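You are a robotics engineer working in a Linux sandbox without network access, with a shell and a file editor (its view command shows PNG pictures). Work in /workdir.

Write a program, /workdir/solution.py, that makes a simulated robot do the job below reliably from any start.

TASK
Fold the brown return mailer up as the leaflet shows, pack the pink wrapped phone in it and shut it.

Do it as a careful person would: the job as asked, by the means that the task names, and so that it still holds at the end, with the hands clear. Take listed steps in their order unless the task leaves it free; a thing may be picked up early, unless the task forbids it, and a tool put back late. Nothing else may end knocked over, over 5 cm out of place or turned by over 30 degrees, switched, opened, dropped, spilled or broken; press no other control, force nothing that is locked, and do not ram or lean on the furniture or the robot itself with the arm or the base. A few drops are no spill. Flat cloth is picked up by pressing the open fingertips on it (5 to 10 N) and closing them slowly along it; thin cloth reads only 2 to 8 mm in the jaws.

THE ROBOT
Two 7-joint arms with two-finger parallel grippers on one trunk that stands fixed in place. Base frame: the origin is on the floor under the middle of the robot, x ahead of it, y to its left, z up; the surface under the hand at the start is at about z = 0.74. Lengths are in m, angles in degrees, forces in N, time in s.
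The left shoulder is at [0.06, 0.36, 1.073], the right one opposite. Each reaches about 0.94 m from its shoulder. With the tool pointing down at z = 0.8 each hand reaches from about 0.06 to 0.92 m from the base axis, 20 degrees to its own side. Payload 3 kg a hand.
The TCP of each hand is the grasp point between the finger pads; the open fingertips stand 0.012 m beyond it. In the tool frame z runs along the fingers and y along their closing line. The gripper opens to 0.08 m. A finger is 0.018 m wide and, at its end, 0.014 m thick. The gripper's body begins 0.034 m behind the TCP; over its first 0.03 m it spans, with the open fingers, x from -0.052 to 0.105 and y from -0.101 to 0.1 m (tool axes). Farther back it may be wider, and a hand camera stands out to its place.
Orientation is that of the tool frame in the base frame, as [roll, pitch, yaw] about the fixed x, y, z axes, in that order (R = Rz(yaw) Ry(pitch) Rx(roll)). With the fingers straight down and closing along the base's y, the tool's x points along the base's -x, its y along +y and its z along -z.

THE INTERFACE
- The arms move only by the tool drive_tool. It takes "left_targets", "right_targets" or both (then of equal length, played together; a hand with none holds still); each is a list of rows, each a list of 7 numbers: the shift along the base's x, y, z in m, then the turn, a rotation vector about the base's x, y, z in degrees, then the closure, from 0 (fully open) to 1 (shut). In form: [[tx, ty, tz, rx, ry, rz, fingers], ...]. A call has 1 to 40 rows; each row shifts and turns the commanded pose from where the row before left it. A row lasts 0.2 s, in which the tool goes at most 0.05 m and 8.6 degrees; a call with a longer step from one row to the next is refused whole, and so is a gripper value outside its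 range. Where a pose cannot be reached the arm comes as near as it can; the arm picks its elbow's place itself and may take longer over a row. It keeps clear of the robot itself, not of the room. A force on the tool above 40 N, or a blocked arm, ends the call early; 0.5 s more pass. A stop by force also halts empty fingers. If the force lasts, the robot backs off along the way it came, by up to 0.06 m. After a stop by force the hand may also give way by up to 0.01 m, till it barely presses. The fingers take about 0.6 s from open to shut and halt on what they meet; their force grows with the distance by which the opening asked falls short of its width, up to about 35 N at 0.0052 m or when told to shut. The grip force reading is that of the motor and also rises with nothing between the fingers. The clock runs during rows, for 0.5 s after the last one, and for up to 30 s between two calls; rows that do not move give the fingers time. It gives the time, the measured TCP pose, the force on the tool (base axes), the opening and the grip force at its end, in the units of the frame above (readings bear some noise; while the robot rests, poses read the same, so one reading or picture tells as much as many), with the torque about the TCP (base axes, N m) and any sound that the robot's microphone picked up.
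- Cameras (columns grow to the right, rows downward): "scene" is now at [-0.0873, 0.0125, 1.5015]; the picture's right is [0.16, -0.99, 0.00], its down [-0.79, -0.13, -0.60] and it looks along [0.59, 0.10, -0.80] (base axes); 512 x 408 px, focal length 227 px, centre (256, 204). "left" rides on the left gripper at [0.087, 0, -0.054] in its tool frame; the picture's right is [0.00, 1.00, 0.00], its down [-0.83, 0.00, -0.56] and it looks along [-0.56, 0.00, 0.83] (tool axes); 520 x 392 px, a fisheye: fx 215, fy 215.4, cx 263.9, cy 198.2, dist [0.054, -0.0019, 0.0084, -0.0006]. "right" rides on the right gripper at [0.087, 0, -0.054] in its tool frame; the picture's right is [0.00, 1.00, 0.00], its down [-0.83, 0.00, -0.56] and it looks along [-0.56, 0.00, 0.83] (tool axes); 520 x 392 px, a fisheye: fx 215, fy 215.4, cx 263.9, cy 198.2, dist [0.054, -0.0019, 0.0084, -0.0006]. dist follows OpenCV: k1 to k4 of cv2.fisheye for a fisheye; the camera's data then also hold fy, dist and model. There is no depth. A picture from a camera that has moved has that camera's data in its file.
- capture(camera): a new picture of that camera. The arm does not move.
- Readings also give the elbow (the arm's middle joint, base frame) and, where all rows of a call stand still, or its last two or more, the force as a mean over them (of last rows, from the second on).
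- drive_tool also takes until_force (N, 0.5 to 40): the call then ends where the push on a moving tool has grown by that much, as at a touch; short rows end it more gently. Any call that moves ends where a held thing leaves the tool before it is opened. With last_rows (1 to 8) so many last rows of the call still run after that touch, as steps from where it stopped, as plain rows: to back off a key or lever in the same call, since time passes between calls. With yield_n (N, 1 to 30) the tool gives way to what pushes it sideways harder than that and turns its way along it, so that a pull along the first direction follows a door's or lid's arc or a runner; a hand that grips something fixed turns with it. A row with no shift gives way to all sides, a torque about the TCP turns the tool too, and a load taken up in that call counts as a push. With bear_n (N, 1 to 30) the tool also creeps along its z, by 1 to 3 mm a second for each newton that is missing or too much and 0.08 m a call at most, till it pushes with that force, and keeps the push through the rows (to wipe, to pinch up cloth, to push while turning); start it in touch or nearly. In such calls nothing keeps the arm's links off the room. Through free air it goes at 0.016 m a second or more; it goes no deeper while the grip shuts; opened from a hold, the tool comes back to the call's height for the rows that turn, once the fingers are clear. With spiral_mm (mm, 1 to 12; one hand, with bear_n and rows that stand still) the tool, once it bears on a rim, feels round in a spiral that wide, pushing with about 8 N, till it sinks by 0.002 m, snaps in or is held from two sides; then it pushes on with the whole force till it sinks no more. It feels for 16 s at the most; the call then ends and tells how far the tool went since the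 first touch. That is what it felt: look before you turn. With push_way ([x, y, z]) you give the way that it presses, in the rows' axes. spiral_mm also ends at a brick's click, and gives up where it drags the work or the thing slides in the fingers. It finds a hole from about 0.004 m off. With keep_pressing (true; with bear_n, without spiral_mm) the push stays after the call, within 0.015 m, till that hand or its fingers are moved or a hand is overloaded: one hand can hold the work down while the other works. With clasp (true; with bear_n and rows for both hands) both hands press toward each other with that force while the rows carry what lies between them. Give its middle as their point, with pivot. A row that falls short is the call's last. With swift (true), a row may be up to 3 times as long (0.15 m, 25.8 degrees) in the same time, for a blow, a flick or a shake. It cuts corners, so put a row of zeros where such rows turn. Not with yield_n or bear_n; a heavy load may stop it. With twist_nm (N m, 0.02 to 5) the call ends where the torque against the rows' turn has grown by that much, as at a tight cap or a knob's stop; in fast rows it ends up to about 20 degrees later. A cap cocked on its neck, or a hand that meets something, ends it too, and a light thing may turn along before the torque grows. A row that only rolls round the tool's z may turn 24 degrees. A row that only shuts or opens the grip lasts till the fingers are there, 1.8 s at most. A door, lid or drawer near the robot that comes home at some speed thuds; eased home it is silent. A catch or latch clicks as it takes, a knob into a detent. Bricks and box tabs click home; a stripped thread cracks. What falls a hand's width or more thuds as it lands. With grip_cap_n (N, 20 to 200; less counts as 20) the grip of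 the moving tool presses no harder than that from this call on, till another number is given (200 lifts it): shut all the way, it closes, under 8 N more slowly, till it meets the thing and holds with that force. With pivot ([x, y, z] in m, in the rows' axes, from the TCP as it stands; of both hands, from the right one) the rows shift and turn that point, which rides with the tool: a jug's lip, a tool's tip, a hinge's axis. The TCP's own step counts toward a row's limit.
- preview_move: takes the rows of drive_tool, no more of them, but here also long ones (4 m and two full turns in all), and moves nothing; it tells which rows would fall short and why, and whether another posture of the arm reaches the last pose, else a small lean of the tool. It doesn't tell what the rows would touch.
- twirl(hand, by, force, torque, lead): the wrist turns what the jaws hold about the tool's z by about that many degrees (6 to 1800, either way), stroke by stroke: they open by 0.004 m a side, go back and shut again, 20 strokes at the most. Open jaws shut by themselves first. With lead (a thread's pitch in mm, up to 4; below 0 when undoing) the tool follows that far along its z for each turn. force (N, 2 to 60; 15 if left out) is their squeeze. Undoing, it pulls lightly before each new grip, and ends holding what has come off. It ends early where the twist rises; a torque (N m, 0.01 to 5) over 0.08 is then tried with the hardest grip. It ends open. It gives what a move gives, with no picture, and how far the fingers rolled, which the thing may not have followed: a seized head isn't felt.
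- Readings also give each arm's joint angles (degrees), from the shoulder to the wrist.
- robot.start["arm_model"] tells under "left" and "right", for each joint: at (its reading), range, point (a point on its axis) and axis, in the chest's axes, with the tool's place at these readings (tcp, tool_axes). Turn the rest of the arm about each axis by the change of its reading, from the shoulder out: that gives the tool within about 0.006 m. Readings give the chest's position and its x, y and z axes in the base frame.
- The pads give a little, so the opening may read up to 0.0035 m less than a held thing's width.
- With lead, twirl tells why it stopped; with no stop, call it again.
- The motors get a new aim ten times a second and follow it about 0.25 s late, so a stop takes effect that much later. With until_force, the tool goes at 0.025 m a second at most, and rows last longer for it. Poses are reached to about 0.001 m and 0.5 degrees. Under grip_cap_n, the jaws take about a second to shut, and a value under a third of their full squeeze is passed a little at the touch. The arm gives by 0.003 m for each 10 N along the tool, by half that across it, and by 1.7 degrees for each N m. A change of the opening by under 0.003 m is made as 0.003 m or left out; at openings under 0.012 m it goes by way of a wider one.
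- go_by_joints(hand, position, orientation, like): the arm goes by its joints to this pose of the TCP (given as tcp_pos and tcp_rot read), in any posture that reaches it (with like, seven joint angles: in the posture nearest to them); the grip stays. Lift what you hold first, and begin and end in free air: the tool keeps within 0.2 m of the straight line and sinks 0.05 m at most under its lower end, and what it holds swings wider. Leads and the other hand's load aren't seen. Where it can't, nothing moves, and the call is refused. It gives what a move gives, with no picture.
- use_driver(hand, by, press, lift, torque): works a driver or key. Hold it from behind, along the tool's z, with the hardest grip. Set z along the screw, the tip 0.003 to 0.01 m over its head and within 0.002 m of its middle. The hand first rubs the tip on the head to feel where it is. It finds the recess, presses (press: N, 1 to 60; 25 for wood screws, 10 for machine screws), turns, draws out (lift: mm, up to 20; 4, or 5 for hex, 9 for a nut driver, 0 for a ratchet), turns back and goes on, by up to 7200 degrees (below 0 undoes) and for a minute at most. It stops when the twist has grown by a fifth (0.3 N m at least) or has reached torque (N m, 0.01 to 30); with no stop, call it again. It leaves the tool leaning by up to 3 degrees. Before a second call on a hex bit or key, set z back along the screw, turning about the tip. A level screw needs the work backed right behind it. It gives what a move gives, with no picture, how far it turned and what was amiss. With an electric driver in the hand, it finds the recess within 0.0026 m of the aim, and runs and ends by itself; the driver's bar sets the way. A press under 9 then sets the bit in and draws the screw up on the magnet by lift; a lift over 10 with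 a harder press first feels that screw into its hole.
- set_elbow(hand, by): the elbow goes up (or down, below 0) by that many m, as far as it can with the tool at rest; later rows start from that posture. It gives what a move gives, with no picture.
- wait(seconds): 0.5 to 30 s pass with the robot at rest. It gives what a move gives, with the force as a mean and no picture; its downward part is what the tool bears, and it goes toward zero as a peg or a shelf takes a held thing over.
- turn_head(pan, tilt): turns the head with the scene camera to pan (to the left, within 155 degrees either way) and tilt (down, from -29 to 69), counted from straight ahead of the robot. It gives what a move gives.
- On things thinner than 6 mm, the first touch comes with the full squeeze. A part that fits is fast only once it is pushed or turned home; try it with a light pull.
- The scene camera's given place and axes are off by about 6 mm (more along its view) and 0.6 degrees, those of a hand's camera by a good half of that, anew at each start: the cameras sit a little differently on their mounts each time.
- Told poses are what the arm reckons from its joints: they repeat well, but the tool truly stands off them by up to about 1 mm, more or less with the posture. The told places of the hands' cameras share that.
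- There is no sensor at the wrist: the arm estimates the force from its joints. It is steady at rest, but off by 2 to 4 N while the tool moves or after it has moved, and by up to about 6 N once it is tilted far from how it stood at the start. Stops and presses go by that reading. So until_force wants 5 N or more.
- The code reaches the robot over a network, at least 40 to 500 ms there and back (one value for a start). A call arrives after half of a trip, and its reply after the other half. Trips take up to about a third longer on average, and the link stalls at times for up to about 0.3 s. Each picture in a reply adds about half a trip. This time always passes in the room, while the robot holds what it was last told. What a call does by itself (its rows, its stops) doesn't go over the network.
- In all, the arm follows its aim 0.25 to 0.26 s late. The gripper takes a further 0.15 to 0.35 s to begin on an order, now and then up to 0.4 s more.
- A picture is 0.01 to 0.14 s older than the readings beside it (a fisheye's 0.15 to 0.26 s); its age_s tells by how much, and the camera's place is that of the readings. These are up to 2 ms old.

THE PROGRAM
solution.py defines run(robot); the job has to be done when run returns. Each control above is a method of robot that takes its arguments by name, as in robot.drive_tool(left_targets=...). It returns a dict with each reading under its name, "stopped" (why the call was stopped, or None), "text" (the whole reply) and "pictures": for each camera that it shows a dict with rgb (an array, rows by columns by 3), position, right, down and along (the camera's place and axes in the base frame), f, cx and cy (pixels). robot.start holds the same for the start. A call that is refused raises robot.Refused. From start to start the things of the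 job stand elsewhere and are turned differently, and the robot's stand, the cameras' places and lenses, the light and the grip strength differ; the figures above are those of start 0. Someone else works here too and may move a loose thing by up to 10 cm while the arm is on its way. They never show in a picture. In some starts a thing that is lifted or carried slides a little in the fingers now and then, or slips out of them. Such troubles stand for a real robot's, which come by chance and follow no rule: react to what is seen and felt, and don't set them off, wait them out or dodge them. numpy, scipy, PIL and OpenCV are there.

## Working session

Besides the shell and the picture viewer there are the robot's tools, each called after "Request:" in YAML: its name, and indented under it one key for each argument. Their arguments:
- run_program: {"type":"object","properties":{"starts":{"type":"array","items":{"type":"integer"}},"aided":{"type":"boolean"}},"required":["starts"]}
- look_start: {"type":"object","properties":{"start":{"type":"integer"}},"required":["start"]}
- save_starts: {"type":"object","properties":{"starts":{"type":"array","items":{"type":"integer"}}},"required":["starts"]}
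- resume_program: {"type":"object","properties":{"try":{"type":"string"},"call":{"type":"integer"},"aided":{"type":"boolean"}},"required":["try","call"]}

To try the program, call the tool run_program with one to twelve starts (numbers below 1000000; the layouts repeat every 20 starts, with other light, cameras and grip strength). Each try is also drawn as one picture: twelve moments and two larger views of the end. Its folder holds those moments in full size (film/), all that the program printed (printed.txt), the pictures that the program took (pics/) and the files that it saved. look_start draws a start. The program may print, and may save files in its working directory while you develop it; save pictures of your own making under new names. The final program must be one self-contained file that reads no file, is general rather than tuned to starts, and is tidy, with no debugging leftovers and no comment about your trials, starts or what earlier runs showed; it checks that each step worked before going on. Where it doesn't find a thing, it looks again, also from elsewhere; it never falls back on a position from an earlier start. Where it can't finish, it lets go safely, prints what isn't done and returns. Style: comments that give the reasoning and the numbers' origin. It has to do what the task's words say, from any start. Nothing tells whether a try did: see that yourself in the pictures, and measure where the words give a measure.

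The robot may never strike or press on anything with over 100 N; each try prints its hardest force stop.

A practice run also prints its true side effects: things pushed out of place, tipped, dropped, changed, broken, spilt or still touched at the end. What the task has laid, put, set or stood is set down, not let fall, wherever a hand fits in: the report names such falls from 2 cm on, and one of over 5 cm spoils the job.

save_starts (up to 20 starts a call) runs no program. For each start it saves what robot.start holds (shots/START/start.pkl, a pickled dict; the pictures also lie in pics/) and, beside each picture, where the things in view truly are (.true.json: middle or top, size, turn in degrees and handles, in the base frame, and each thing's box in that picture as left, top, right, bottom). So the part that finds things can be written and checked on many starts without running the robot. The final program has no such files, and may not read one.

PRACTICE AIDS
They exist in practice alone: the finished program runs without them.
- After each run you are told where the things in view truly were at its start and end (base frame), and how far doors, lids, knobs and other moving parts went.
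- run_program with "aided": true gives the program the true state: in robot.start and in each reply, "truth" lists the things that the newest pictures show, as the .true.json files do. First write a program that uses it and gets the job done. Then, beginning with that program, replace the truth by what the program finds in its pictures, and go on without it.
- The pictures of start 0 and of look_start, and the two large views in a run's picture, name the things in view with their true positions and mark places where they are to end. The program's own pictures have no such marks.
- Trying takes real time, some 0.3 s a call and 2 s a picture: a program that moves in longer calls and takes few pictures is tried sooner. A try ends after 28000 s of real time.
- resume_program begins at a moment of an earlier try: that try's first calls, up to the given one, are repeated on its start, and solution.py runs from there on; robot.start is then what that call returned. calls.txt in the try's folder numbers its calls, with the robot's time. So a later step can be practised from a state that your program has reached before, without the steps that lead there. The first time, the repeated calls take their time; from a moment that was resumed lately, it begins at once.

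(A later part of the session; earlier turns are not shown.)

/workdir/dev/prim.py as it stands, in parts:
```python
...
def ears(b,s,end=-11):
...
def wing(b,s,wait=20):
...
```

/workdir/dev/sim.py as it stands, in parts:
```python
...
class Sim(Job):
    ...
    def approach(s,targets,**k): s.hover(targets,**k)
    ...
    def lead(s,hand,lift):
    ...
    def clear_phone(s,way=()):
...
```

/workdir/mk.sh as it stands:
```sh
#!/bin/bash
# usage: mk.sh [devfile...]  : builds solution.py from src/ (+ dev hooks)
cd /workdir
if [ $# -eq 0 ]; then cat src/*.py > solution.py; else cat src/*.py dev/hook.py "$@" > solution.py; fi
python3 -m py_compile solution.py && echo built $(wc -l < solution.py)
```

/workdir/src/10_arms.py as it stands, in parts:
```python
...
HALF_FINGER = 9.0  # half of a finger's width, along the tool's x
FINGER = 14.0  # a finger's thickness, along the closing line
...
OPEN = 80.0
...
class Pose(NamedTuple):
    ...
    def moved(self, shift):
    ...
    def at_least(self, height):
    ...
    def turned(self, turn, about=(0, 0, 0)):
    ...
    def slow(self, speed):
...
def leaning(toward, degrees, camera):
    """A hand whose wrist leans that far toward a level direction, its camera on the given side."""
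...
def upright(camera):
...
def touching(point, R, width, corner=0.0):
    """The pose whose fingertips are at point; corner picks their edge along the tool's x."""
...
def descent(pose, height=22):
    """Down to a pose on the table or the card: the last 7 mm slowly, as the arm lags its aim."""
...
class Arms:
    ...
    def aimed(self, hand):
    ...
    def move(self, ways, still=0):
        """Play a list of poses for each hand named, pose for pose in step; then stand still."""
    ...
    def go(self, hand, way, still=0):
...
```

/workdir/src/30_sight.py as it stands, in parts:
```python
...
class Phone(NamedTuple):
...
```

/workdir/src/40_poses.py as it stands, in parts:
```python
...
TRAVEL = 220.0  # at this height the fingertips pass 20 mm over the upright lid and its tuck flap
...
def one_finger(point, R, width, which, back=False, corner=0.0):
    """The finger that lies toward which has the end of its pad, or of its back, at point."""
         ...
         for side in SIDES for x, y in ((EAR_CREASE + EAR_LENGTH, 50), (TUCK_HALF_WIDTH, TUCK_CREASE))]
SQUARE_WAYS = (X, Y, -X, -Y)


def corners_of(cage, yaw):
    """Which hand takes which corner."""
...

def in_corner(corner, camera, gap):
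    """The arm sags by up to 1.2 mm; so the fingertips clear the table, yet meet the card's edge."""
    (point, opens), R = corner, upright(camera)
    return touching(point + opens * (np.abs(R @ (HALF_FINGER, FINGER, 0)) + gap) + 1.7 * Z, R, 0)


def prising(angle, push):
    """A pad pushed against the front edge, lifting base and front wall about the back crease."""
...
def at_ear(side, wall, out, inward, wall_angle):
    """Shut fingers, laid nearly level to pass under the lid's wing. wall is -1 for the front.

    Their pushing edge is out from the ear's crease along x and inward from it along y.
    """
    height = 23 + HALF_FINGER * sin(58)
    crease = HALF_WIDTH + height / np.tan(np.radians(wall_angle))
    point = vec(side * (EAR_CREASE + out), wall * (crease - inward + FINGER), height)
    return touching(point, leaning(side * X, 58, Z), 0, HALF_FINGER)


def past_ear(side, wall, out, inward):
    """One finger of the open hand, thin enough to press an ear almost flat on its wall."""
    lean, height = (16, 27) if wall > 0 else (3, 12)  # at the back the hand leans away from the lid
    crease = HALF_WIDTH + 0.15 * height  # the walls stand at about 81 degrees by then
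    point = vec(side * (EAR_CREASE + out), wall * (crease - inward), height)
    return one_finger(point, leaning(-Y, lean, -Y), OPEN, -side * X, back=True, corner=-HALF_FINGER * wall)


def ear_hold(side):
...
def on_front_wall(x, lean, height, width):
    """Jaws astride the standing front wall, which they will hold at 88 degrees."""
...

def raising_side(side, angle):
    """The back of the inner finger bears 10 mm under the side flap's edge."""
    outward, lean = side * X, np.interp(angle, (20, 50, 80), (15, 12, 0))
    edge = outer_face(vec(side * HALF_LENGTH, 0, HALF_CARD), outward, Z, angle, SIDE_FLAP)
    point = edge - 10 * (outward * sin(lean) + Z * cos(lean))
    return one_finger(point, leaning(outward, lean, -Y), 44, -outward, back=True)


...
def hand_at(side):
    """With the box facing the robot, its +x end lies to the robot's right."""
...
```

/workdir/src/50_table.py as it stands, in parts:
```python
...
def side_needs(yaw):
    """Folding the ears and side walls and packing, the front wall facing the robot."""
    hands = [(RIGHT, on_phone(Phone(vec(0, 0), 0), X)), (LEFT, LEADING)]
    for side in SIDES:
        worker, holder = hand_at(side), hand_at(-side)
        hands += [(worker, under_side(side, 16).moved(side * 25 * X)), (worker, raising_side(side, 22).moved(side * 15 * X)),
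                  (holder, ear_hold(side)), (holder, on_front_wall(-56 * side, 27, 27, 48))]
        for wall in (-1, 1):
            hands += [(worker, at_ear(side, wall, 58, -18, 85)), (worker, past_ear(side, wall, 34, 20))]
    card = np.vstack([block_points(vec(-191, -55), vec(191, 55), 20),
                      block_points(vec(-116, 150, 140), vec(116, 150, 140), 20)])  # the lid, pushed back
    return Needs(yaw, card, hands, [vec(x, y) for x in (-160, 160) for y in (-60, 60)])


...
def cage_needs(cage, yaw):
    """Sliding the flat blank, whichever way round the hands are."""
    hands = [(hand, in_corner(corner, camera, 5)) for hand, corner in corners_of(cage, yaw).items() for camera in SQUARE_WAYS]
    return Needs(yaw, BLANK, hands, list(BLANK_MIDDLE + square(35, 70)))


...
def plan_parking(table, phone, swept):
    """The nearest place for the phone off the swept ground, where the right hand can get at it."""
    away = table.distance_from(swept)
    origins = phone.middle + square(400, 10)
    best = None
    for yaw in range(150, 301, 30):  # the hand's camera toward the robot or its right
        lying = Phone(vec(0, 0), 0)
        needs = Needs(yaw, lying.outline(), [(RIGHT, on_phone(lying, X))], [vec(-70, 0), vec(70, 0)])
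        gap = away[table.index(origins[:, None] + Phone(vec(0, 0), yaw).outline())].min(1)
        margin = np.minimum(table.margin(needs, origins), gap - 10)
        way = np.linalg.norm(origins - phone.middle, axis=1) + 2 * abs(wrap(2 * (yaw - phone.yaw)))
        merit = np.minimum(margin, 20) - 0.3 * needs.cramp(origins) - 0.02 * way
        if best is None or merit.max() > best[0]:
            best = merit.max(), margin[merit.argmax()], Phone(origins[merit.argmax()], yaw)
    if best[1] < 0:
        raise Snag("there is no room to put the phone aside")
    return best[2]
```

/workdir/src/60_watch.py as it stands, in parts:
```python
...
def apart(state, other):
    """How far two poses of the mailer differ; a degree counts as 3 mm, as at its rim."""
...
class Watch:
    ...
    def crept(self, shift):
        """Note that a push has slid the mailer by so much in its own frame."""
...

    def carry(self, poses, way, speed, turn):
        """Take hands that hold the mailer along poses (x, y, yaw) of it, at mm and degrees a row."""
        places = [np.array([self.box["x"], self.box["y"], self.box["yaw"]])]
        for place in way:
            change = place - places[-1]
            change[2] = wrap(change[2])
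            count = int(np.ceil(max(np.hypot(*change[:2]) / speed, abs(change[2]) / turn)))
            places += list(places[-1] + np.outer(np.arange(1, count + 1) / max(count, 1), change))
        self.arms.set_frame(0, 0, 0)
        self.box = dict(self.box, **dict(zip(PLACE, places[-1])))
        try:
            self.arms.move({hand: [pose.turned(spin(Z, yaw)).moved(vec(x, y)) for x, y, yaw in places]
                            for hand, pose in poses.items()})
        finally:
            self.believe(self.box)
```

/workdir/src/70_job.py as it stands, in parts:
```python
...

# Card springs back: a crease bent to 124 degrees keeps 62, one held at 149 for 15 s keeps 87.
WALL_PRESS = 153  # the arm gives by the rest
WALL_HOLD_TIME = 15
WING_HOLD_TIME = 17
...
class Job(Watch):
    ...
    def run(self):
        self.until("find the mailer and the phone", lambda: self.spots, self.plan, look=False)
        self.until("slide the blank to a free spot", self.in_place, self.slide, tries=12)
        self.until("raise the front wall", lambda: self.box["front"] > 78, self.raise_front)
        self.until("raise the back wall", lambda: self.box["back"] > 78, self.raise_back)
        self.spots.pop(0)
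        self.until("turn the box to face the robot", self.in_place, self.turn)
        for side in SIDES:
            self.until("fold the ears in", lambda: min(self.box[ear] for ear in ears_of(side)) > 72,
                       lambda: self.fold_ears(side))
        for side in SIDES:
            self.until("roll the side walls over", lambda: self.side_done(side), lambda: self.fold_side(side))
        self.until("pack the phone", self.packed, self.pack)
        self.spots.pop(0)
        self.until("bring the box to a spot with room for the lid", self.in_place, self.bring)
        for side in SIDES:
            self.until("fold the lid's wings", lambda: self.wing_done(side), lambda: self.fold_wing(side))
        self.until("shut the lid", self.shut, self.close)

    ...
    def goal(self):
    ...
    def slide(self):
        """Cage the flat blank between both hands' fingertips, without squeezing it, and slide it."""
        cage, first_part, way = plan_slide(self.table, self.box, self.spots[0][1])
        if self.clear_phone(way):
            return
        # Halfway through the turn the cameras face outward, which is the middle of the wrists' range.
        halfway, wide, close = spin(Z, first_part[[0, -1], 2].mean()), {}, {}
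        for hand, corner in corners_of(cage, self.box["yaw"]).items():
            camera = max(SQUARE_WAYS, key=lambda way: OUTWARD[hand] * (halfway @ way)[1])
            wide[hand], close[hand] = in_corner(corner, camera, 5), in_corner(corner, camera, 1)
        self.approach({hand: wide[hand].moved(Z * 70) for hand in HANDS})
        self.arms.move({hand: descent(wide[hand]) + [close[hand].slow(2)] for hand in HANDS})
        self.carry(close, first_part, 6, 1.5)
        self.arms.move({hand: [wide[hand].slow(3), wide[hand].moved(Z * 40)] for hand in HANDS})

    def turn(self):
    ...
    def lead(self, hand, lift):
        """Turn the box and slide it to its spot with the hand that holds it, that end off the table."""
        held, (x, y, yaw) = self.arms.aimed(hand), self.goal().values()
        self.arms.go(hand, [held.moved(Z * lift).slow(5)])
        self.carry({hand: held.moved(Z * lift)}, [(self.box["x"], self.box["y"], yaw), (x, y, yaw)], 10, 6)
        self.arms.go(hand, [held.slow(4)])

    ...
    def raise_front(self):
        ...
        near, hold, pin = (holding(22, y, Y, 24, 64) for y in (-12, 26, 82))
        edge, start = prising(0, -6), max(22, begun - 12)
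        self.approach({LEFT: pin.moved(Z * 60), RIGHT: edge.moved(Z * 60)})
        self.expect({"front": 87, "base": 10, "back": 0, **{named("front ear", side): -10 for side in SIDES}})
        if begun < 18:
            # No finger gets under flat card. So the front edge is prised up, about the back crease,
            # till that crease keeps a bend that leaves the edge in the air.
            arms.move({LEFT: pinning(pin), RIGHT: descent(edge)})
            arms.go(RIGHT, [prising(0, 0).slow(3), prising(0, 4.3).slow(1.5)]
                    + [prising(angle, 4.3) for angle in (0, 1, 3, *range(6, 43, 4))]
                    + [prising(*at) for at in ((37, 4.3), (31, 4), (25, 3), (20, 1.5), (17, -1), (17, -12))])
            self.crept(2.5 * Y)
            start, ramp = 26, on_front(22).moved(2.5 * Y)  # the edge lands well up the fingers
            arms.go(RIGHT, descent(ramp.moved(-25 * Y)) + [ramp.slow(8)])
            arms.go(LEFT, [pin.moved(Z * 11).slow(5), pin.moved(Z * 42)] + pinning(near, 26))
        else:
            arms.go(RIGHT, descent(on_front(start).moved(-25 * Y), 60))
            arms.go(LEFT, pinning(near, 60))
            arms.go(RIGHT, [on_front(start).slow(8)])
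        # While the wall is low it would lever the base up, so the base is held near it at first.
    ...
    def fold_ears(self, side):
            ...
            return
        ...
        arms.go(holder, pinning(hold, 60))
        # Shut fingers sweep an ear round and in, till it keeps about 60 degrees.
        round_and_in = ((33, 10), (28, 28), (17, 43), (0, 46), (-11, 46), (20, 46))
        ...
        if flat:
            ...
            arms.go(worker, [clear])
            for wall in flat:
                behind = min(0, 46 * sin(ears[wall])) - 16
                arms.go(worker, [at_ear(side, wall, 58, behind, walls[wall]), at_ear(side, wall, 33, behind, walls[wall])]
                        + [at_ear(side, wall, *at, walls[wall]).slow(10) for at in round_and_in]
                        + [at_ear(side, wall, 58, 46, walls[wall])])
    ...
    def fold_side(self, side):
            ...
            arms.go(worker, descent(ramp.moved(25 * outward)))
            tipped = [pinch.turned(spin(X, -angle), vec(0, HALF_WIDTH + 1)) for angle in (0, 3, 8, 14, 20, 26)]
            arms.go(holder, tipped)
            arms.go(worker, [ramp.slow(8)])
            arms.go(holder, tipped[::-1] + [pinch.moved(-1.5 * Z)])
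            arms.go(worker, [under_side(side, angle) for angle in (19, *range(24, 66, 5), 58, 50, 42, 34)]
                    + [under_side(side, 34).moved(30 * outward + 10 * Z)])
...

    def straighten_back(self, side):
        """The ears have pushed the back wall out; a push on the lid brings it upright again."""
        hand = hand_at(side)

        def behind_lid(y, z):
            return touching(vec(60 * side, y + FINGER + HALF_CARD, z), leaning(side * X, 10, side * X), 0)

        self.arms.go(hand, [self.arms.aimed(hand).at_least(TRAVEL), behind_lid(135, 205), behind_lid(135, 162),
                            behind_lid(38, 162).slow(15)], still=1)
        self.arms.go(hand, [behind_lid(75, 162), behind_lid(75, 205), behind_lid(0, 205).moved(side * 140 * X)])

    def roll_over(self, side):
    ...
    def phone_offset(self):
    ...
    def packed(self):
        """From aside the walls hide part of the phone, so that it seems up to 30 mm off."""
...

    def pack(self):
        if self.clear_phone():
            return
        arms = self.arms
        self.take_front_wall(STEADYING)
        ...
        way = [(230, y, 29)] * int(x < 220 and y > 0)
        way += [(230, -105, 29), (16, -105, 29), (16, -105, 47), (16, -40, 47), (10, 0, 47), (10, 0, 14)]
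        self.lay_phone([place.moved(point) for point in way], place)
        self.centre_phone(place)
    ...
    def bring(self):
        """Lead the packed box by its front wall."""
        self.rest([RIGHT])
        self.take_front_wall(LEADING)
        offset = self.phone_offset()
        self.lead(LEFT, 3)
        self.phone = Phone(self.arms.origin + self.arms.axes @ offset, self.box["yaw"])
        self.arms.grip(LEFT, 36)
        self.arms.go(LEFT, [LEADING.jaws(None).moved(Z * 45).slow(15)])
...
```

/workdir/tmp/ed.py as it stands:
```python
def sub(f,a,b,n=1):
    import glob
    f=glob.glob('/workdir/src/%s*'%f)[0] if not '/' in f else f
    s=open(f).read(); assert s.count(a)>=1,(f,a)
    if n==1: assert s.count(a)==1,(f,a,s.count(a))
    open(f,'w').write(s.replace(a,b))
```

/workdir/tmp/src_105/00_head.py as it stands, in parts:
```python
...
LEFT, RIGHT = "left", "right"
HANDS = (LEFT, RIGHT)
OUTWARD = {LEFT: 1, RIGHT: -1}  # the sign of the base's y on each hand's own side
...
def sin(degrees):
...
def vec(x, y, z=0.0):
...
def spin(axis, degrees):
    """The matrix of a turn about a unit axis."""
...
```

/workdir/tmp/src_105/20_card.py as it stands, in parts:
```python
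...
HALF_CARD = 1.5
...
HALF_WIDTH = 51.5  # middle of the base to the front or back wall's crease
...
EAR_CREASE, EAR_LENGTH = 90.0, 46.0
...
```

```bash
cd /workdir; cp -r src tmp/src_106; cat > tmp/e1.py <<'E'
exec(open('tmp/ed.py').read())
# pack
sub('70','''        way += [(230, -105, 29), (16, -105, 29), (16, -105, 47), (16, -40, 47), (10, 0, 47), (10, 0, 14)]
''','''        way += [(230, -105, 29), (100, -105, 53), (12, -105, 53), (12, -40, 53), (10, 0, 53), (10, 0, 14)]
''')
sub('70','''    def pack(self):
        if self.clear_phone():''','''    def pack(self):
        if apart(self.box, self.goal()) > 35:
            return self.bring()
        if self.clear_phone():''')
sub('70','''        offset = self.phone_offset()
        self.lead(LEFT, 3)
        self.phone = Phone(self.arms.origin + self.arms.axes @ offset, self.box["yaw"])
''','''        offset, packed = self.phone_offset(), self.packed()
        self.lead(LEFT, 3)
        if packed:
            self.phone = Phone(self.arms.origin + self.arms.axes @ offset, self.box["yaw"])
''')
sub('70','"""Lead the packed box by its front wall."""','"""Lead the open box by its front wall."""')
sub('70','self.packed, self.pack)','self.packed, self.pack, tries=6)')
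sub('50','''        margin = np.minimum(table.margin(needs, origins), gap - 10)
''','''        # On the robot's left half it would lie under the other arm, once that steadies the box.
        margin = np.minimum.reduce([table.margin(needs, origins), gap - 10, -origins[:, 1]])
''')
# back ear
sub('40','''    """Shut fingers, laid nearly level to pass under the lid's wing. wall is -1 for the front.

    Their pushing edge is out from the ear's crease along x and inward from it along y.
    """''','''    """Fingers laid nearly level, to pass under the lid's wing. wall is -1 for the front.

    Their pushing edge is out from the ear's crease along x and inward from it along y. At the back
    it is the far pad of the open jaws, which keeps the hand's body off what stands behind the box.
    """''')
sub('40','''    point = vec(side * (EAR_CREASE + out), wall * (crease - inward + FINGER), height)
    return touching(point, leaning(side * X, 58, Z), 0, HALF_FINGER)
''','''    point = vec(side * (EAR_CREASE + out), wall * (crease - inward), height)
    return one_finger(point, leaning(side * X, 58, Z), OPEN * (wall > 0), Y, back=wall < 0, corner=HALF_FINGER)
''')
sub('70','''        # Shut fingers sweep an ear round and in''','''        # A finger sweeps an ear round and in''')
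sub('70','''                behind = min(0, 46 * sin(ears[wall])) - 16
                arms.go(worker, [at_ear(side, wall, 58, behind, walls[wall]), at_ear(side, wall, 33, behind, walls[wall])]
''','''                behind = min(-17, EAR_LENGTH * sin(ears[wall]) - 9)
                arms.go(worker, [at_ear(side, wall, 58, behind, walls[wall])], still=3)
                arms.go(worker, [at_ear(side, wall, 33, behind, walls[wall])]
''')
sub('50','''            hands += [(worker, at_ear(side, wall, 58, -18, 85)), (worker, past_ear(side, wall, 34, 20))]
''','''            hands += [(worker, at_ear(side, wall, *at, 85)) for at in ((58, -20), (33, -20), (58, 46))]
            hands += [(worker, past_ear(side, wall, 34, 20))]
''')
# straighten
sub('70','''        hand = hand_at(side)

        def behind_lid(y, z):
            return touching(vec(60 * side, y + FINGER + HALF_CARD, z), leaning(side * X, 10, side * X), 0)

        self.arms.go(hand, [self.arms.aimed(hand).at_least(TRAVEL), behind_lid(135, 205), behind_lid(135, 162),
                            behind_lid(38, 162).slow(15)], still=1)
        self.arms.go(hand, [behind_lid(75, 162), behind_lid(75, 205), behind_lid(0, 205).moved(side * 140 * X)])
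''','''        arms, hand = self.arms, hand_at(side)
        arms.go(hand, [arms.aimed(hand).at_least(TRAVEL), behind_lid(side, 135, 205), behind_lid(side, 135, 162),
                       behind_lid(side, 38, 162).slow(15)], still=1)
        arms.go(hand, [behind_lid(side, 75, 162), behind_lid(side, 75, 205), behind_lid(side, 0, 205).moved(side * 140 * X)])
''')
sub('40','''def raising_side(side, angle):''','''def behind_lid(side, y, z):
    """Shut fingers at the back of the raised tuck flap, the hand's narrow side to what is behind."""
    return touching(vec(60 * side, y + HALF_CARD, z), leaning(side * X, 10, -Y), 0, HALF_FINGER)


def raising_side(side, angle):''')
sub('50','''                  (holder, ear_hold(side)), (holder, on_front_wall(-56 * side, 27, 27, 48))]
''','''                  (worker, behind_lid(side, 135, 162)), (holder, ear_hold(side)), (holder, on_front_wall(-56 * side, 27, 27, 48))]
''')
# cage
sub('40','''SQUARE_WAYS = (X, Y, -X, -Y)
''','')
sub('40','''def in_corner(corner, camera, gap):
    """The arm sags by up to 1.2 mm; so the fingertips clear the table, yet meet the card's edge."""
    (point, opens), R = corner, upright(camera)
    return touching(point + opens * (np.abs(R @ (HALF_FINGER, FINGER, 0)) + gap) + 1.7 * Z, R, 0)
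''','''def in_corner(corner, yaw, gap):
    """However the blank is turned, the camera faces the robot and the hand's narrow side the far edge.

    The arm sags by up to 1.2 mm; so the fingertips clear the table, yet meet the card's edge.
    """
    (point, opens), R = corner, upright(spin(Z, -yaw) @ -X)
    return touching(point + opens * (np.abs(R) @ (HALF_FINGER, FINGER, 0) + gap) + 1.7 * Z, R, 0)
''')
sub('50','''    """Sliding the flat blank, whichever way round the hands are."""
    hands = [(hand, in_corner(corner, camera, 5)) for hand, corner in corners_of(cage, yaw).items() for camera in SQUARE_WAYS]
''','''    """Sliding the flat blank."""
    hands = [(hand, in_corner(corner, yaw, 5)) for hand, corner in corners_of(cage, yaw).items()]
''')
sub('70','''        # Halfway through the turn the cameras face outward, which is the middle of the wrists' range.
        halfway, wide, close = spin(Z, first_part[[0, -1], 2].mean()), {}, {}
        for hand, corner in corners_of(cage, self.box["yaw"]).items():
            camera = max(SQUARE_WAYS, key=lambda way: OUTWARD[hand] * (halfway @ way)[1])
            wide[hand], close[hand] = in_corner(corner, camera, 5), in_corner(corner, camera, 1)
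        self.approach({hand: wide[hand].moved(Z * 70) for hand in HANDS})
        self.arms.move({hand: descent(wide[hand]) + [close[hand].slow(2)] for hand in HANDS})
        self.carry(close, first_part, 6, 1.5)
        self.arms.move({hand: [wide[hand].slow(3), wide[hand].moved(Z * 40)] for hand in HANDS})
''','''        corners = corners_of(cage, self.box["yaw"])

        def caging(yaw, gap=1):
            return {hand: in_corner(corner, yaw, gap) for hand, corner in corners.items()}

        self.approach({hand: pose.moved(Z * 70) for hand, pose in caging(self.box["yaw"], 5).items()})
        self.arms.move({hand: descent(pose) for hand, pose in caging(self.box["yaw"], 5).items()})
        self.carry(caging, first_part, 6, 1.5)
        self.arms.move({hand: [pose.slow(3), pose.moved(Z * 40)] for hand, pose in caging(self.box["yaw"], 5).items()})
''')
sub('70','''        self.carry({hand: held.moved(Z * lift)}, [(self.box["x"], self.box["y"], yaw), (x, y, yaw)], 10, 6)
''','''        self.carry(lambda _: {hand: held.moved(Z * lift)}, [(self.box["x"], self.box["y"], yaw), (x, y, yaw)], 10, 6)
''')
sub('60','''    def carry(self, poses, way, speed, turn):
        """Take hands that hold the mailer along poses (x, y, yaw) of it, at mm and degrees a row."""
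''','''    def carry(self, holds, way, speed, turn):
        """Take the mailer along poses (x, y, yaw), at so many mm and degrees a row.

        holds gives the hands' poses in the box frame for each yaw.
        """
''')
sub('60','''            self.arms.move({hand: [pose.turned(spin(Z, yaw)).moved(vec(x, y)) for x, y, yaw in places]
                            for hand, pose in poses.items()})
''','''            self.arms.move({hand: [holds(yaw)[hand].turned(spin(Z, yaw)).moved(vec(x, y)).slow(speed if index else 2)
                                   for index, (x, y, yaw) in enumerate(places)] for hand in holds(0)})
''')
# set down
sub('70','''            tipped = [pinch.turned(spin(X, -angle), vec(0, HALF_WIDTH + 1)) for angle in (0, 3, 8, 14, 20, 26)]
            arms.go(holder, tipped)
            arms.go(worker, [ramp.slow(8)])
            arms.go(holder, tipped[::-1] + [pinch.moved(-1.5 * Z)])
''','''            tipped = [pinch.turned(spin(X, -angle), vec(0, HALF_WIDTH + 1)) for angle in (0, 1, 2, 4, 8, 14, 20, 26)]
            arms.go(holder, tipped)
            arms.go(worker, [ramp.slow(8)])
            arms.go(holder, tipped[::-1] + [pinch.moved(-1.5 * Z).slow(0.8)])
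''')
E
python3 tmp/e1.py; grep -n "SQUARE_WAYS" -r src dev/*.py | head; cat tmp/pr.py; python3 tmp/pr.py "106_*"; python3 tmp/pr.py "105_*"
```

```text
# pr.py run... : the prising calls
import sys,json,glob,numpy as np
from scipy.spatial.transform import Rotation
for run in sorted(sum((glob.glob('/workdir/runs/'+a) for a in sys.argv[1:]),[])):
    M=None; T={}; L=[json.loads(l) for l in open(run+'/log.jsonl')]; left=0
    for e in L:
        for t in e.get('truth',[]):
            T[t['name'].replace('brown return mailer','').strip()]=t
        if e['call']!='drive_tool' or '' not in T: continue
        M=T['']; R=Rotation.from_euler('z',M['yaw'],degrees=True).as_matrix(); o=np.r_[1000*np.array(M['centre'][:2]),740]
        P={h:R.T@(1000*np.array(e[h+'_tcp_pos'])-o) for h in('left','right')}
        if left==0 and abs(P['left'][1]-90)<20 and P['left'][2]<20 and P['right'][2]<20 and P['right'][1]<-60 and abs(P['right'][0]-25)<9: left=4; print('\n'+run[-12:],e['n'],'R',np.round(P['right'],1),'Lz %.1f F%.0f'%(P['left'][2],e['left_ft_force'][2]),'Rz F%.0f'%e['right_ft_force'][2],end=' '); o0=o
        elif left: left-=1; print('| z%.0f dy%.0f bw%.0f fw%.0f'%(1000*M['centre'][2]-741.4,(o-o0)[1],T['back wall']['now'],T['front wall']['now']),end=' ')
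print()

/106_start14 164 R [ 25.1 -79.4  15.5] Lz 17.8 F24 Rz F0 | z11 dy2 bw12 fw1 | z11 dy1 bw12 fw1 | z-0 dy4 bw12 fw25 | z-0 dy4 bw12 fw37 
/106_start18 129 R [ 24.8 -78.3  15.6] Lz 17.6 F18 Rz F-0 | z12 dy3 bw12 fw1 | z12 dy3 bw12 fw1 | z-0 dy4 bw12 fw23 | z-0 dy4 bw12 fw37 
/106_start23 95 R [ 23.9 -80.2  14.6] Lz 17.7 F21 Rz F-0 | z2 dy0 bw2 fw0 | z1 dy0 bw0 fw-0 | z-0 dy0 bw2 fw0 | z-0 dy0 bw2 fw0 
/106_start23 120 R [ 24.5 -79.5  14.7] Lz 17.7 F19 Rz F1 | z13 dy2 bw14 fw1 | z12 dy2 bw12 fw1 | z-0 dy3 bw12 fw25 | z-0 dy4 bw12 fw37 
/106_start25 105 R [ 25.  -80.1  14.9] Lz 17.5 F21 Rz F2 | z6 dy0 bw6 fw0 | z6 dy1 bw6 fw-0 | z-0 dy8 bw7 fw13 | z-0 dy8 bw7 fw0 
/106_start25 130 R [ 24.  -80.   14.7] Lz 17.4 F19 Rz F2 | z12 dy2 bw13 fw3 | z11 dy2 bw12 fw3 | z-0 dy4 bw12 fw23 | z-0 dy4 bw12 fw37 
/106_start27 95 R [ 25.1 -79.3  14.7] Lz 17.5 F20 Rz F2 | z11 dy2 bw12 fw1 | z11 dy2 bw12 fw1 | z-0 dy3 bw12 fw26 | z-0 dy3 bw12 fw38 
/106_start39 101 R [ 25.3 -80.8  15.7] Lz 17.4 F19 Rz F2 | z11 dy1 bw12 fw1 | z11 dy1 bw12 fw1 | z-0 dy2 bw12 fw24 | z-0 dy2 bw12 fw37 

/105_start19 135 R [ 24.7 -79.5  14.8] Lz 17.5 F19 Rz F1 | z11 dy2 bw12 fw1 | z11 dy2 bw12 fw1 | z-0 dy3 bw12 fw26 | z-0 dy3 bw12 fw37 
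s/105_start9 120 R [ 23.6 -79.   15.3] Lz 17.3 F21 Rz F1 | z12 dy2 bw12 fw1 | z11 dy2 bw12 fw1 | z-0 dy5 bw12 fw22 | z-0 dy5 bw12 fw36 
```

```bash
cd /workdir; cat dev/sim.py | head -120; cat dev/hook.py
```

```text
# offline kinematic rehearsal of the job
exec(open('/workdir/dev/off.py').read()); exec(open('/workdir/dev/kin.py').read())
import inspect
LIM=np.array(MODEL[LEFT]['range'])
def cyls(hand,q,w):
    P,A,p,R=chain(hand,q); f=(P[3]-P[4]); f/=np.linalg.norm(f); n=-OUTWARD[hand]*np.sign(MODEL[hand]['axis'][5][1])*A[5]; z=R[:,2]; W=P[4]; F=P[6]
    f=-A[4]*np.sign(-A[4]@f)
    return [(W-50*n,W+122*n,46),(W+85*n,W+50*n+190*f,36),(W+190*f,W+384*f,58),(F+50*z,F-82*z,44),(W,F,42),(P[3]-75*A[3],P[3]+75*A[3],60)],Pose(p,R,w)
def cyl_sdf(c,pts,rnd=12):
    a,b,r=c; L=np.linalg.norm(b-a); u=(b-a)/L; d=pts-(a+b)/2; ax=d@u; D=np.column_stack([np.abs(ax)-L/2,np.linalg.norm(d-ax[:,None]*u,axis=1)-r])+rnd
    return np.linalg.norm(np.maximum(D,0),axis=1)+np.minimum(D.max(1),0)-rnd
_an=np.radians(np.arange(0,360,20))
def cyl_pts(c):
    a,b,r=c; u=(b-a)/np.linalg.norm(b-a); v=np.cross(u,[.3,.5,.8]); v/=np.linalg.norm(v); ring=np.outer(np.cos(_an),v)+np.outer(np.sin(_an),np.cross(u,v))
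    return np.vstack([a+(r-12)*ring,b+(r-12)*ring,a+r/3*ring,b+r/3*ring]+[p+r*ring for p in np.linspace(a+12*u,b-12*u,8)])
def blockdist(pose,pts):
    l=((pts-pose.p)@pose.R)[:,None]; B=np.delete(hand_blocks(pose.w),3,0); D=np.maximum(B[:,0]-l,l-B[:,1]); return np.linalg.norm(np.maximum(D,0),axis=2)+np.minimum(D.max(2),0)
def link7(p): return (p.p-100*p.R[:,2],p.p-158*p.R[:,2],44)
def surf(pose): return np.vstack([np.vstack([block_points(*b,14) for b in np.delete(hand_blocks(pose.w),3,0)])@pose.R.T+pose.p,cyl_pts(link7(pose))])
def clearance(q,w):
    (a,pa),(b,pb)=(cyls(h,q[h],w[h]) for h in HANDS)
    if np.linalg.norm(pa.p-pb.p)>420: return 99,'',99,''
    sa,sb=surf(pa),surf(pb); A=np.vstack([sa]+[cyl_pts(c) for c in a]); B=np.vstack([sb]+[cyl_pts(c) for c in b])
    g=min([(cyl_sdf(c,B).min(),'L%d'%i) for i,c in enumerate(a)]+[(cyl_sdf(c,A).min(),'R%d'%i) for i,c in enumerate(b)])
    d,e=np.r_[blockdist(pa,sb).min(0),cyl_sdf(link7(pa),sb).min()],np.r_[blockdist(pb,sa).min(0),cyl_sdf(link7(pb),sa).min()]
    return (*g,min(d.min(),e.min()),'%d.%d'%(d.argmin(),e.argmin()))
def own(h,q):
    c,p=cyls(h,q,80); P,A,_,_=chain(h,q)
    if np.linalg.norm(P[4]-P[0])>330: return 99
    sh=(P[0]-120*A[1],P[0]+120*A[1],55)
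    return min(cyl_sdf(sh,cyl_pts(c[i])).min() for i in(0,1))
LEAF={2:(726,158,-99),6:(776,212,-90),7:(765,195,-97),9:(801,121,-92),10:(733,88,-88),14:(706,124,-89),19:(736,170,-98),5:(773,61,-76),18:(875,358,-43)}
def leaf(n,h,q,w):
    if n not in LEAF: return 99
    c,p=cyls(h,q,w); x,y,yaw=LEAF[n]
    if np.hypot(p.p[0]-x,p.p[1]-y)>480: return 99
    l=(np.vstack([surf(p)]+[cyl_pts(k) for k in c])-vec(x,y,740))@spin(Z,yaw)
    D=np.column_stack([np.abs(l[:,0])-210,np.maximum(np.abs(l[:,1])*cos(20)+(l[:,2]-265)*sin(20),l[:,2]-265)])
    return (np.linalg.norm(np.maximum(D,0),axis=1)+np.minimum(D.max(1),0)).min()
class Fake:
    class Refused(Exception): pass
    def __init__(s,q=None):
        s.q={h:np.array(MODEL[h]['at'],float) for h in HANDS}; s.w={h:80. for h in HANDS}; s.t=0; s.rec=[]; s.short={}
        s.start=dict(s.reply(),arm_model=MODEL)
    def reply(s):
        d=dict(t=s.t,stopped=None,text='click')
        for h in HANDS:
            _,_,p,R=chain(h,s.q[h]); d.update({h+'_tcp_pos':list(p/1000),h+'_tcp_rot':list(Rotation.from_matrix(R).as_euler('xyz',degrees=True)),h+'_gripper_width':s.w[h]/1000,h+'_ft_force':np.zeros(3),h+'_joint angles':list(s.q[h])})
        return d
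    def where(s):
        f=sys._getframe(2); out=[]
        while f:
            if f.f_code.co_qualname.startswith(('Job.','Watch.')) and f.f_code.co_name not in('until','run','<lambda>','fly','fly_by_stages','fly_in_base','plan'): out.append('%s:%d'%(f.f_code.co_name,f.f_lineno-f.f_code.co_firstlineno))
            f=f.f_back
        return '<'.join(out[:2])
    def drive_tool(s,**kw):
        rows={h:kw[h+'_targets'] for h in HANDS if h+'_targets' in kw}; n=len(next(iter(rows.values()))); wh=s.where(); aim={h:chain(h,s.q[h])[2:] for h in rows}
        for i in range(n):
            for h in rows:
                r=rows[h][i]; p,R=aim[h]; aim[h]=p+np.multiply(r[:3],1000),Rotation.from_rotvec(r[3:6],degrees=True).as_matrix()@R
                if any(r[:6]):
                    s.q[h]=track(h,s.q[h],*aim[h],n=2); _,_,p,R=chain(h,s.q[h]); e=max(np.linalg.norm(p-aim[h][0]),2*np.degrees(Rotation.from_matrix(R@aim[h][1].T).magnitude()))
                    if e>1.5: s.short[wh,h]=max(e,s.short.get((wh,h),0))
                s.w[h]=80*(1-r[6])
            if i%2==0 or i==n-1: s.rec.append((wh,{h:s.q[h].copy() for h in HANDS},dict(s.w)))
        s.t+=.2*n+.8; return s.reply()
    def go_by_joints(s,hand,position,orientation,like):
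        if list(like)==list(REST_POSTURE):
            print('  RESET',hand,s.where()); s.q[hand]=track(hand,like,np.multiply(position,1000),Rotation.from_euler('xyz',orientation,degrees=True).as_matrix()); return s.reply()
        a,b=s.q[hand],np.array(like); p=chain(hand,a)[2]; dev=max(np.linalg.norm(chain(hand,a+(b-a)*k)[2]-p) for k in(.25,.5,.75,1))
        s.devs=getattr(s,'devs',[])+['%s%d/%d(%s)'%(hand[0],a[2],dev,s.where())]*int(dev>28); s.q[hand]=b; s.t+=2; s.swings=getattr(s,'swings',0)+1; return s.reply()
    def set_elbow(s,hand,by):
        q=s.q[hand]; P,_,p,R=chain(hand,q); sw=swivel(hand,q); sw0=sw; z=P[3][2]+1000*by
        for _ in range(30):
            sw+=3*np.sign(sw0)*-np.sign(by)
            if by>0 and abs(sw)<5: break
            def res(q): _,_,pc,Rc=chain(hand,q); return np.r_[pc-p,200*(Rc-R).ravel(),3*wrap(swivel(hand,q)-sw)]
            o=least_squares(res,q,bounds=(LIM+[.5,-.5]).T,max_nfev=20)
            if o.cost>1: break
            q=o.x
            if by<0 and chain(hand,q)[0][3][2]<z: break
        s.devs=getattr(s,'devs',[])+['%s:sw%d>%d'%(hand[0],sw0,sw)]*int(by<0); s.q[hand]=q; s.t+=2; return s.reply()
    def wait(s,seconds): s.t+=seconds; return s.reply()
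class Open:
    def best_spot(s,needs,liked): return liked
class Sim(Job):
    def __init__(s,robot,n):
        super().__init__(robot); top,things,state,phone=TABLES[n]; s.phone=Phone(*phone); s.table=mktable(top,things); s.first=dict(flat_blank(0,0,0,740),**state)
    def capture(s,cameras=0): return []
    def survey(s):
        arms=s.arms; arms.reach({hand: arms.aimed(hand)._replace(p=vec(430, arms.aimed(hand).p[1], 335)) for hand in HANDS},30); arms.reach(REST,30)
        s.believe(s.first); s.look_out(0)
        try: s.feel_table()
        except Snag: pass
        s.look_out(90)
    def plan(s): super().plan(); s.given=[fi([*o[:2],n.yaw]) for n,o in s.spots]
    given=None
    def raise_front(s):
        if ONLY: raise SystemExit
        super().raise_front()
    def look(s): s.look_out(0); s.loose.clear()
    def approach(s,targets,**k): s.hover(targets,**k)
    def holds_phone(s): return True
    def shut(s): return s.box["lid"]>90
    def centre_phone(s,place): s.phone=Phone(s.arms.origin,0)
    def wing_done(s,side): return s.box[named("wing",side)]>65
    def lead(s,hand,lift):
        super().lead(hand,lift)
        if hand==LEFT: s.phone=Phone(s.arms.origin,0)
    def slide(s):
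        c,a,w=plan_slide(s.table,s.box,s.spots[0][1]); s.cages=getattr(s,'cages',[])+['%d:%d/%d>%s'%([c is k for k in CAGES].index(True),len(a),len(w),fi(a[-1]))]; super().slide()
    def clear_phone(s,way=()):
        r=super().clear_phone(way)
        if r: s.cages=getattr(s,'cages',[])+['park '+fi([*s.phone.middle[:2],s.phone.yaw])]
        return r
def find_phone(views,floor): return JOB.phone
TABLES=pickle.load(open('/workdir/tmp/tables.pkl','rb'))
ONLY=False
def rehearse(n,show=True,qlim=.3,clim=14,hlim=1):
    global JOB
# ---- development hooks (not part of the solution) ----
import json
np.set_printoptions(precision=1,suppress=True,linewidth=200)
SHORT={'left ':'L','right ':'R','front ':'f','back ':'b','outer wall':'out','inner wall':'inn','wall top':'top','lid wing':'wing','tuck flap':'tuck'}
def short(n):
    n=n.replace('brown return mailer ','')
    for k,v in SHORT.items(): n=n.replace(k,v)
    return n
def fi(v,d=0): return ','.join('%.*f'%(d,x) for x in v)
SPLIT={}
class Spy:
    def __init__(s,r):
        s.r=r; s.start=r.start; s.Refused=r.Refused; s.T={}; s.n=0; s.note(r.start,'start',{})
    def note(s,d,name,kw):
        for t in d.get('truth',[]): s.T[short(t['name'])]=t
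        e={k:v for k,v in d.items() if k not in('pictures','text','arm_model')}; e['call']=name; e['n']=s.n; s.n+=1
        if 'camera' in kw: e['camera']=kw['camera']
        if 'position' in kw: e['pos']=[kw['hand'],kw['position']]
        e['sum']={h:np.sum(kw[h+'_targets'],0)[:3].tolist() for h in HANDS if h+'_targets' in kw}
        e['extra']=[l for l in d.get('text','').split('\n') if l and not l.startswith(('t:','left_','right_','chest','head','stops so far','sound: none'))]
        with open('log.jsonl','a') as f: f.write(json.dumps(e,default=lambda o:np.asarray(o).tolist())+'\n')
    def __getattr__(s,name):
        def call(**kw):
            if name=='drive_tool' and s.n in SPLIT:
                k=SPLIT[s.n]; N=len(kw.get('left_targets') or kw['right_targets'])
                for i in range(0,N,k):
                    d=s.r.drive_tool(**{a:(b[i:i+k] if a.endswith('targets') else b) for a,b in kw.items()}); s.note(d,name,kw)
                    if d['stopped']: break
                return d
            d=getattr(s.r,name)(**kw); s.note(d,name,kw); return d
        return call
def jt(a): return 'q '+fi(a.reply['left_joint angles'])+' | '+fi(a.reply['right_joint angles'])
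```

```bash
cd /workdir; export OMP_NUM_THREADS=1; sed -n 120,150p dev/sim.py; (python3 dev/sim.py "[0,1,2,3,4,5,6,7,8,9]" > tmp/s1.txt 2>&1 &) ; python3 dev/sim.py "[10,11,12,13,14,15,16,17,18,19]" > tmp/s2.txt 2>&1; sleep 20; cat tmp/s1.txt tmp/s2.txt | cut -c1-260
```

```text
    global JOB
    r=Fake(); JOB=Sim(r,n)
    try: JOB.run()
    except SystemExit: pass
    except Snag as e: print('SNAG',JOB.undone,e)
    print(n,JOB.given,*getattr(JOB,'cages',[]))
    worst={}
    for wh,q,w in r.rec:
        d=worst.setdefault(wh,{})
        for h in HANDS:
            m=np.minimum(q[h]-LIM[:,0],LIM[:,1]-q[h]); j=m.argmin()
            if m[j]<min(qlim,d.get(h,(99,))[0]): d[h]=(m[j],'%s q%d=%.0f'%(h[0],j+1,q[h][j]))
            o=own(h,q[h])
            if o<min(36,d.get('o'+h,(99,))[0]): d['o'+h]=(o,'OWN %s %.0f @%s'%(h[0],o,fi(chain(h,q[h])[2])))
            o=leaf(n,h,q[h],w[h])
            if o<min(14,d.get('f'+h,(99,))[0]): d['f'+h]=(o,'LEAF %s %.0f @%s'%(h[0],o,fi(chain(h,q[h])[2]-vec(0,0,740))))
            if (wh,h) in r.short: d['s'+h]=(0,'SHORT %s %.0f'%(h[0],r.short[wh,h]))
        c,k,hh,hk=clearance(q,w)
        if c<min(clim,d.get('c',(99,))[0]): d['c']=(c,'gap %.0f %s'%(c,k))
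        if hh<min(hlim,d.get('h',(99,))[0]): d['h']=(hh,'hh %.0f %s'%(hh,hk))
    last=None
    for wh,d in worst.items():
        t='; '.join(v[1] for v in d.values())
        if d and show and t!=last: print(' ',wh,t)
        last=t
    return r
if __name__=='__main__':
    for a in sys.argv[2:]: exec(a)
    for sp in eval(sys.argv[1]):
        r=rehearse(sp); print('  t%.0f'%r.t,r.swings,flush=True)
0 ['460,110,0', '485,140,-90', '430,90,-90'] 3:14/12>460,110,0 park 645,-145,180 3:14/12>460,110,0
  t865 114
1 ['460,110,0', '485,60,-90', '430,90,-90'] 0:15/28>500,40,52 park 619,-248,150 0:15/28>500,40,52 3:17/15>460,110,0
  t922 126
2 ['410,110,0', '465,110,-97', '360,70,-90'] 1:5/10>406,99,-22 park 576,-181,180 1:5/10>406,99,-22 3:9/7>410,110,0
  t883 115
3 ['460,110,0', '465,190,-90', '430,100,-90'] 1:5/12>486,129,-22 park 652,-104,180 1:5/12>486,129,-22 3:11/9>460,110,0
  t884 115
4 ['460,110,0', '475,140,-90', '430,90,-90'] 3:15/13>460,110,0 park 682,-143,150 3:15/13>460,110,0
  t869 115
5 ['450,110,0', '485,60,-90', '430,90,-90'] 0:20/28>458,20,-8 park 618,-253,150 0:20/28>458,20,-8 3:12/10>450,110,0
  t917 124
6 ['450,110,0', '465,150,-90', '430,90,-90'] 0:18/28>461,39,-22 park 627,-190,210 0:18/28>461,39,-22 3:14/12>450,110,0
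  t911 123
7 ['450,110,0', '475,140,-90', '410,90,-90'] 1:4/9>446,129,-22 park 668,-90,270 1:4/9>446,129,-22 3:9/7>450,110,0
  t872 111
8 ['460,110,0', '475,130,-90', '430,90,-90'] 1:7/15>471,159,-22 park 664,-153,180 1:7/15>471,159,-22 3:12/10>460,110,0
  t892 118
10 ['430,110,0', '485,60,-90', '400,90,-90'] 3:11/9>430,110,0 park 596,-256,270 3:11/9>430,110,0
  t867 117
11 ['450,110,0', '485,60,-90', '430,90,-90'] 3:16/14>450,110,0 park 613,-253,150 3:16/14>450,110,0
  t866 116
12 ['470,110,0', '485,60,-90', '430,90,-90'] 1:15/13>470,110,0 park 614,-252,150 1:15/13>470,110,0
  look_out:5 OWN l 24 @380,325,836
  slide:13 OWN l 36 @380,325,794
  t869 117
13 ['460,110,0', '495,90,-90', '430,90,-90'] 0:11/24>516,189,-22 park 640,-194,210 0:11/24>516,189,-22 3:17/15>460,110,0
  t916 126
14 ['400,110,0', '465,160,-90', '370,80,-90'] 2:18/52>372,95,-120 park 600,-222,180 2:18/52>372,95,-120 0:26/36>408,-10,-8 3:14/12>400,110,0
  t953 125
15 ['490,150,0', '525,120,-90', '440,110,-90'] 3:19/17>490,150,0 park 778,-92,150 3:19/17>490,150,0
  t877 117
16 ['450,110,0', '475,130,-90', '430,90,-90'] 3:17/15>450,110,0 park 669,-76,270 3:17/15>450,110,0
  t851 108
17 ['450,110,0', '485,90,-90', '430,90,-90'] 3:10/8>450,110,0 park 669,-214,150 3:10/8>450,110,0
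  t861 116
18 ['520,180,0', '505,200,-90', '460,140,-90'] 0:11/40>628,78,105 3:33/31>520,180,0
  t864 106
19 ['420,110,0', '465,150,-90', '370,80,-90'] 1:14/20>416,84,-22 park 576,-194,300 1:14/20>416,84,-22 3:10/8>420,110,0
  t891 115
```

```bash
cd /workdir; export OMP_NUM_THREADS=1; tail -3 tmp/s1.txt | cut -c1-200; cat > tmp/e1.py <<'E'
exec(open('tmp/ed.py').read())
sub('70','''            arms.go(RIGHT, [prising(0, 0).slow(3), prising(0, 4.3).slow(1.5)]
                    + [prising(angle, 4.3) for angle in (0, 1, 3, *range(6, 43, 4))]
                    + [prising(*at) for at in ((37, 4.3), (31, 4), (25, 3), (20, 1.5), (17, -1), (17, -12))])
            self.crept(2.5 * Y)
''','''            arms.go(RIGHT, [prising(0, 0).slow(3), prising(0, PRISE_PUSH).slow(1.5)]
                    + [prising(angle, PRISE_PUSH) for angle in (0, 1, 3, *range(6, 43, 4), 37)]
                    + [prising(*at) for at in ((31, 5), (25, 4), (20, 2.5), (17, 0), (17, -12))])
            self.crept(3 * Y)
''')
sub('70','''WALL_PRESS = 153''','''PRISE_PUSH = 5.3  # so far past the edge that the pinned blank slips a little, which caps the force
WALL_PRESS = 153''')
sub('70','''# Card springs back: a crease bent to 124 degrees keeps 62, one held at 149 for 15 s keeps 87.
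PRISE_PUSH = 5.3  # so far past the edge that the pinned blank slips a little, which caps the force
''','''PRISE_PUSH = 5.3  # so far past the edge that the pinned blank slips a little, which caps the force
# Card springs back: a crease bent to 124 degrees keeps 62, one held at 149 for 15 s keeps 87.
''')
E
python3 tmp/e1.py; echo "CHEAT=False" > dev/c1.py; ./mk.sh dev/job.py dev/c1.py
```

```text
  t892 118
9 ['450,110,0', '485,90,-90', '430,90,-90'] 3:16/36>417,113,255 park 636,-217,150 3:16/36>417,113,255 1:14/22>446,54,338 3:12/10>450,110,360
  t951 129
built 2144
```

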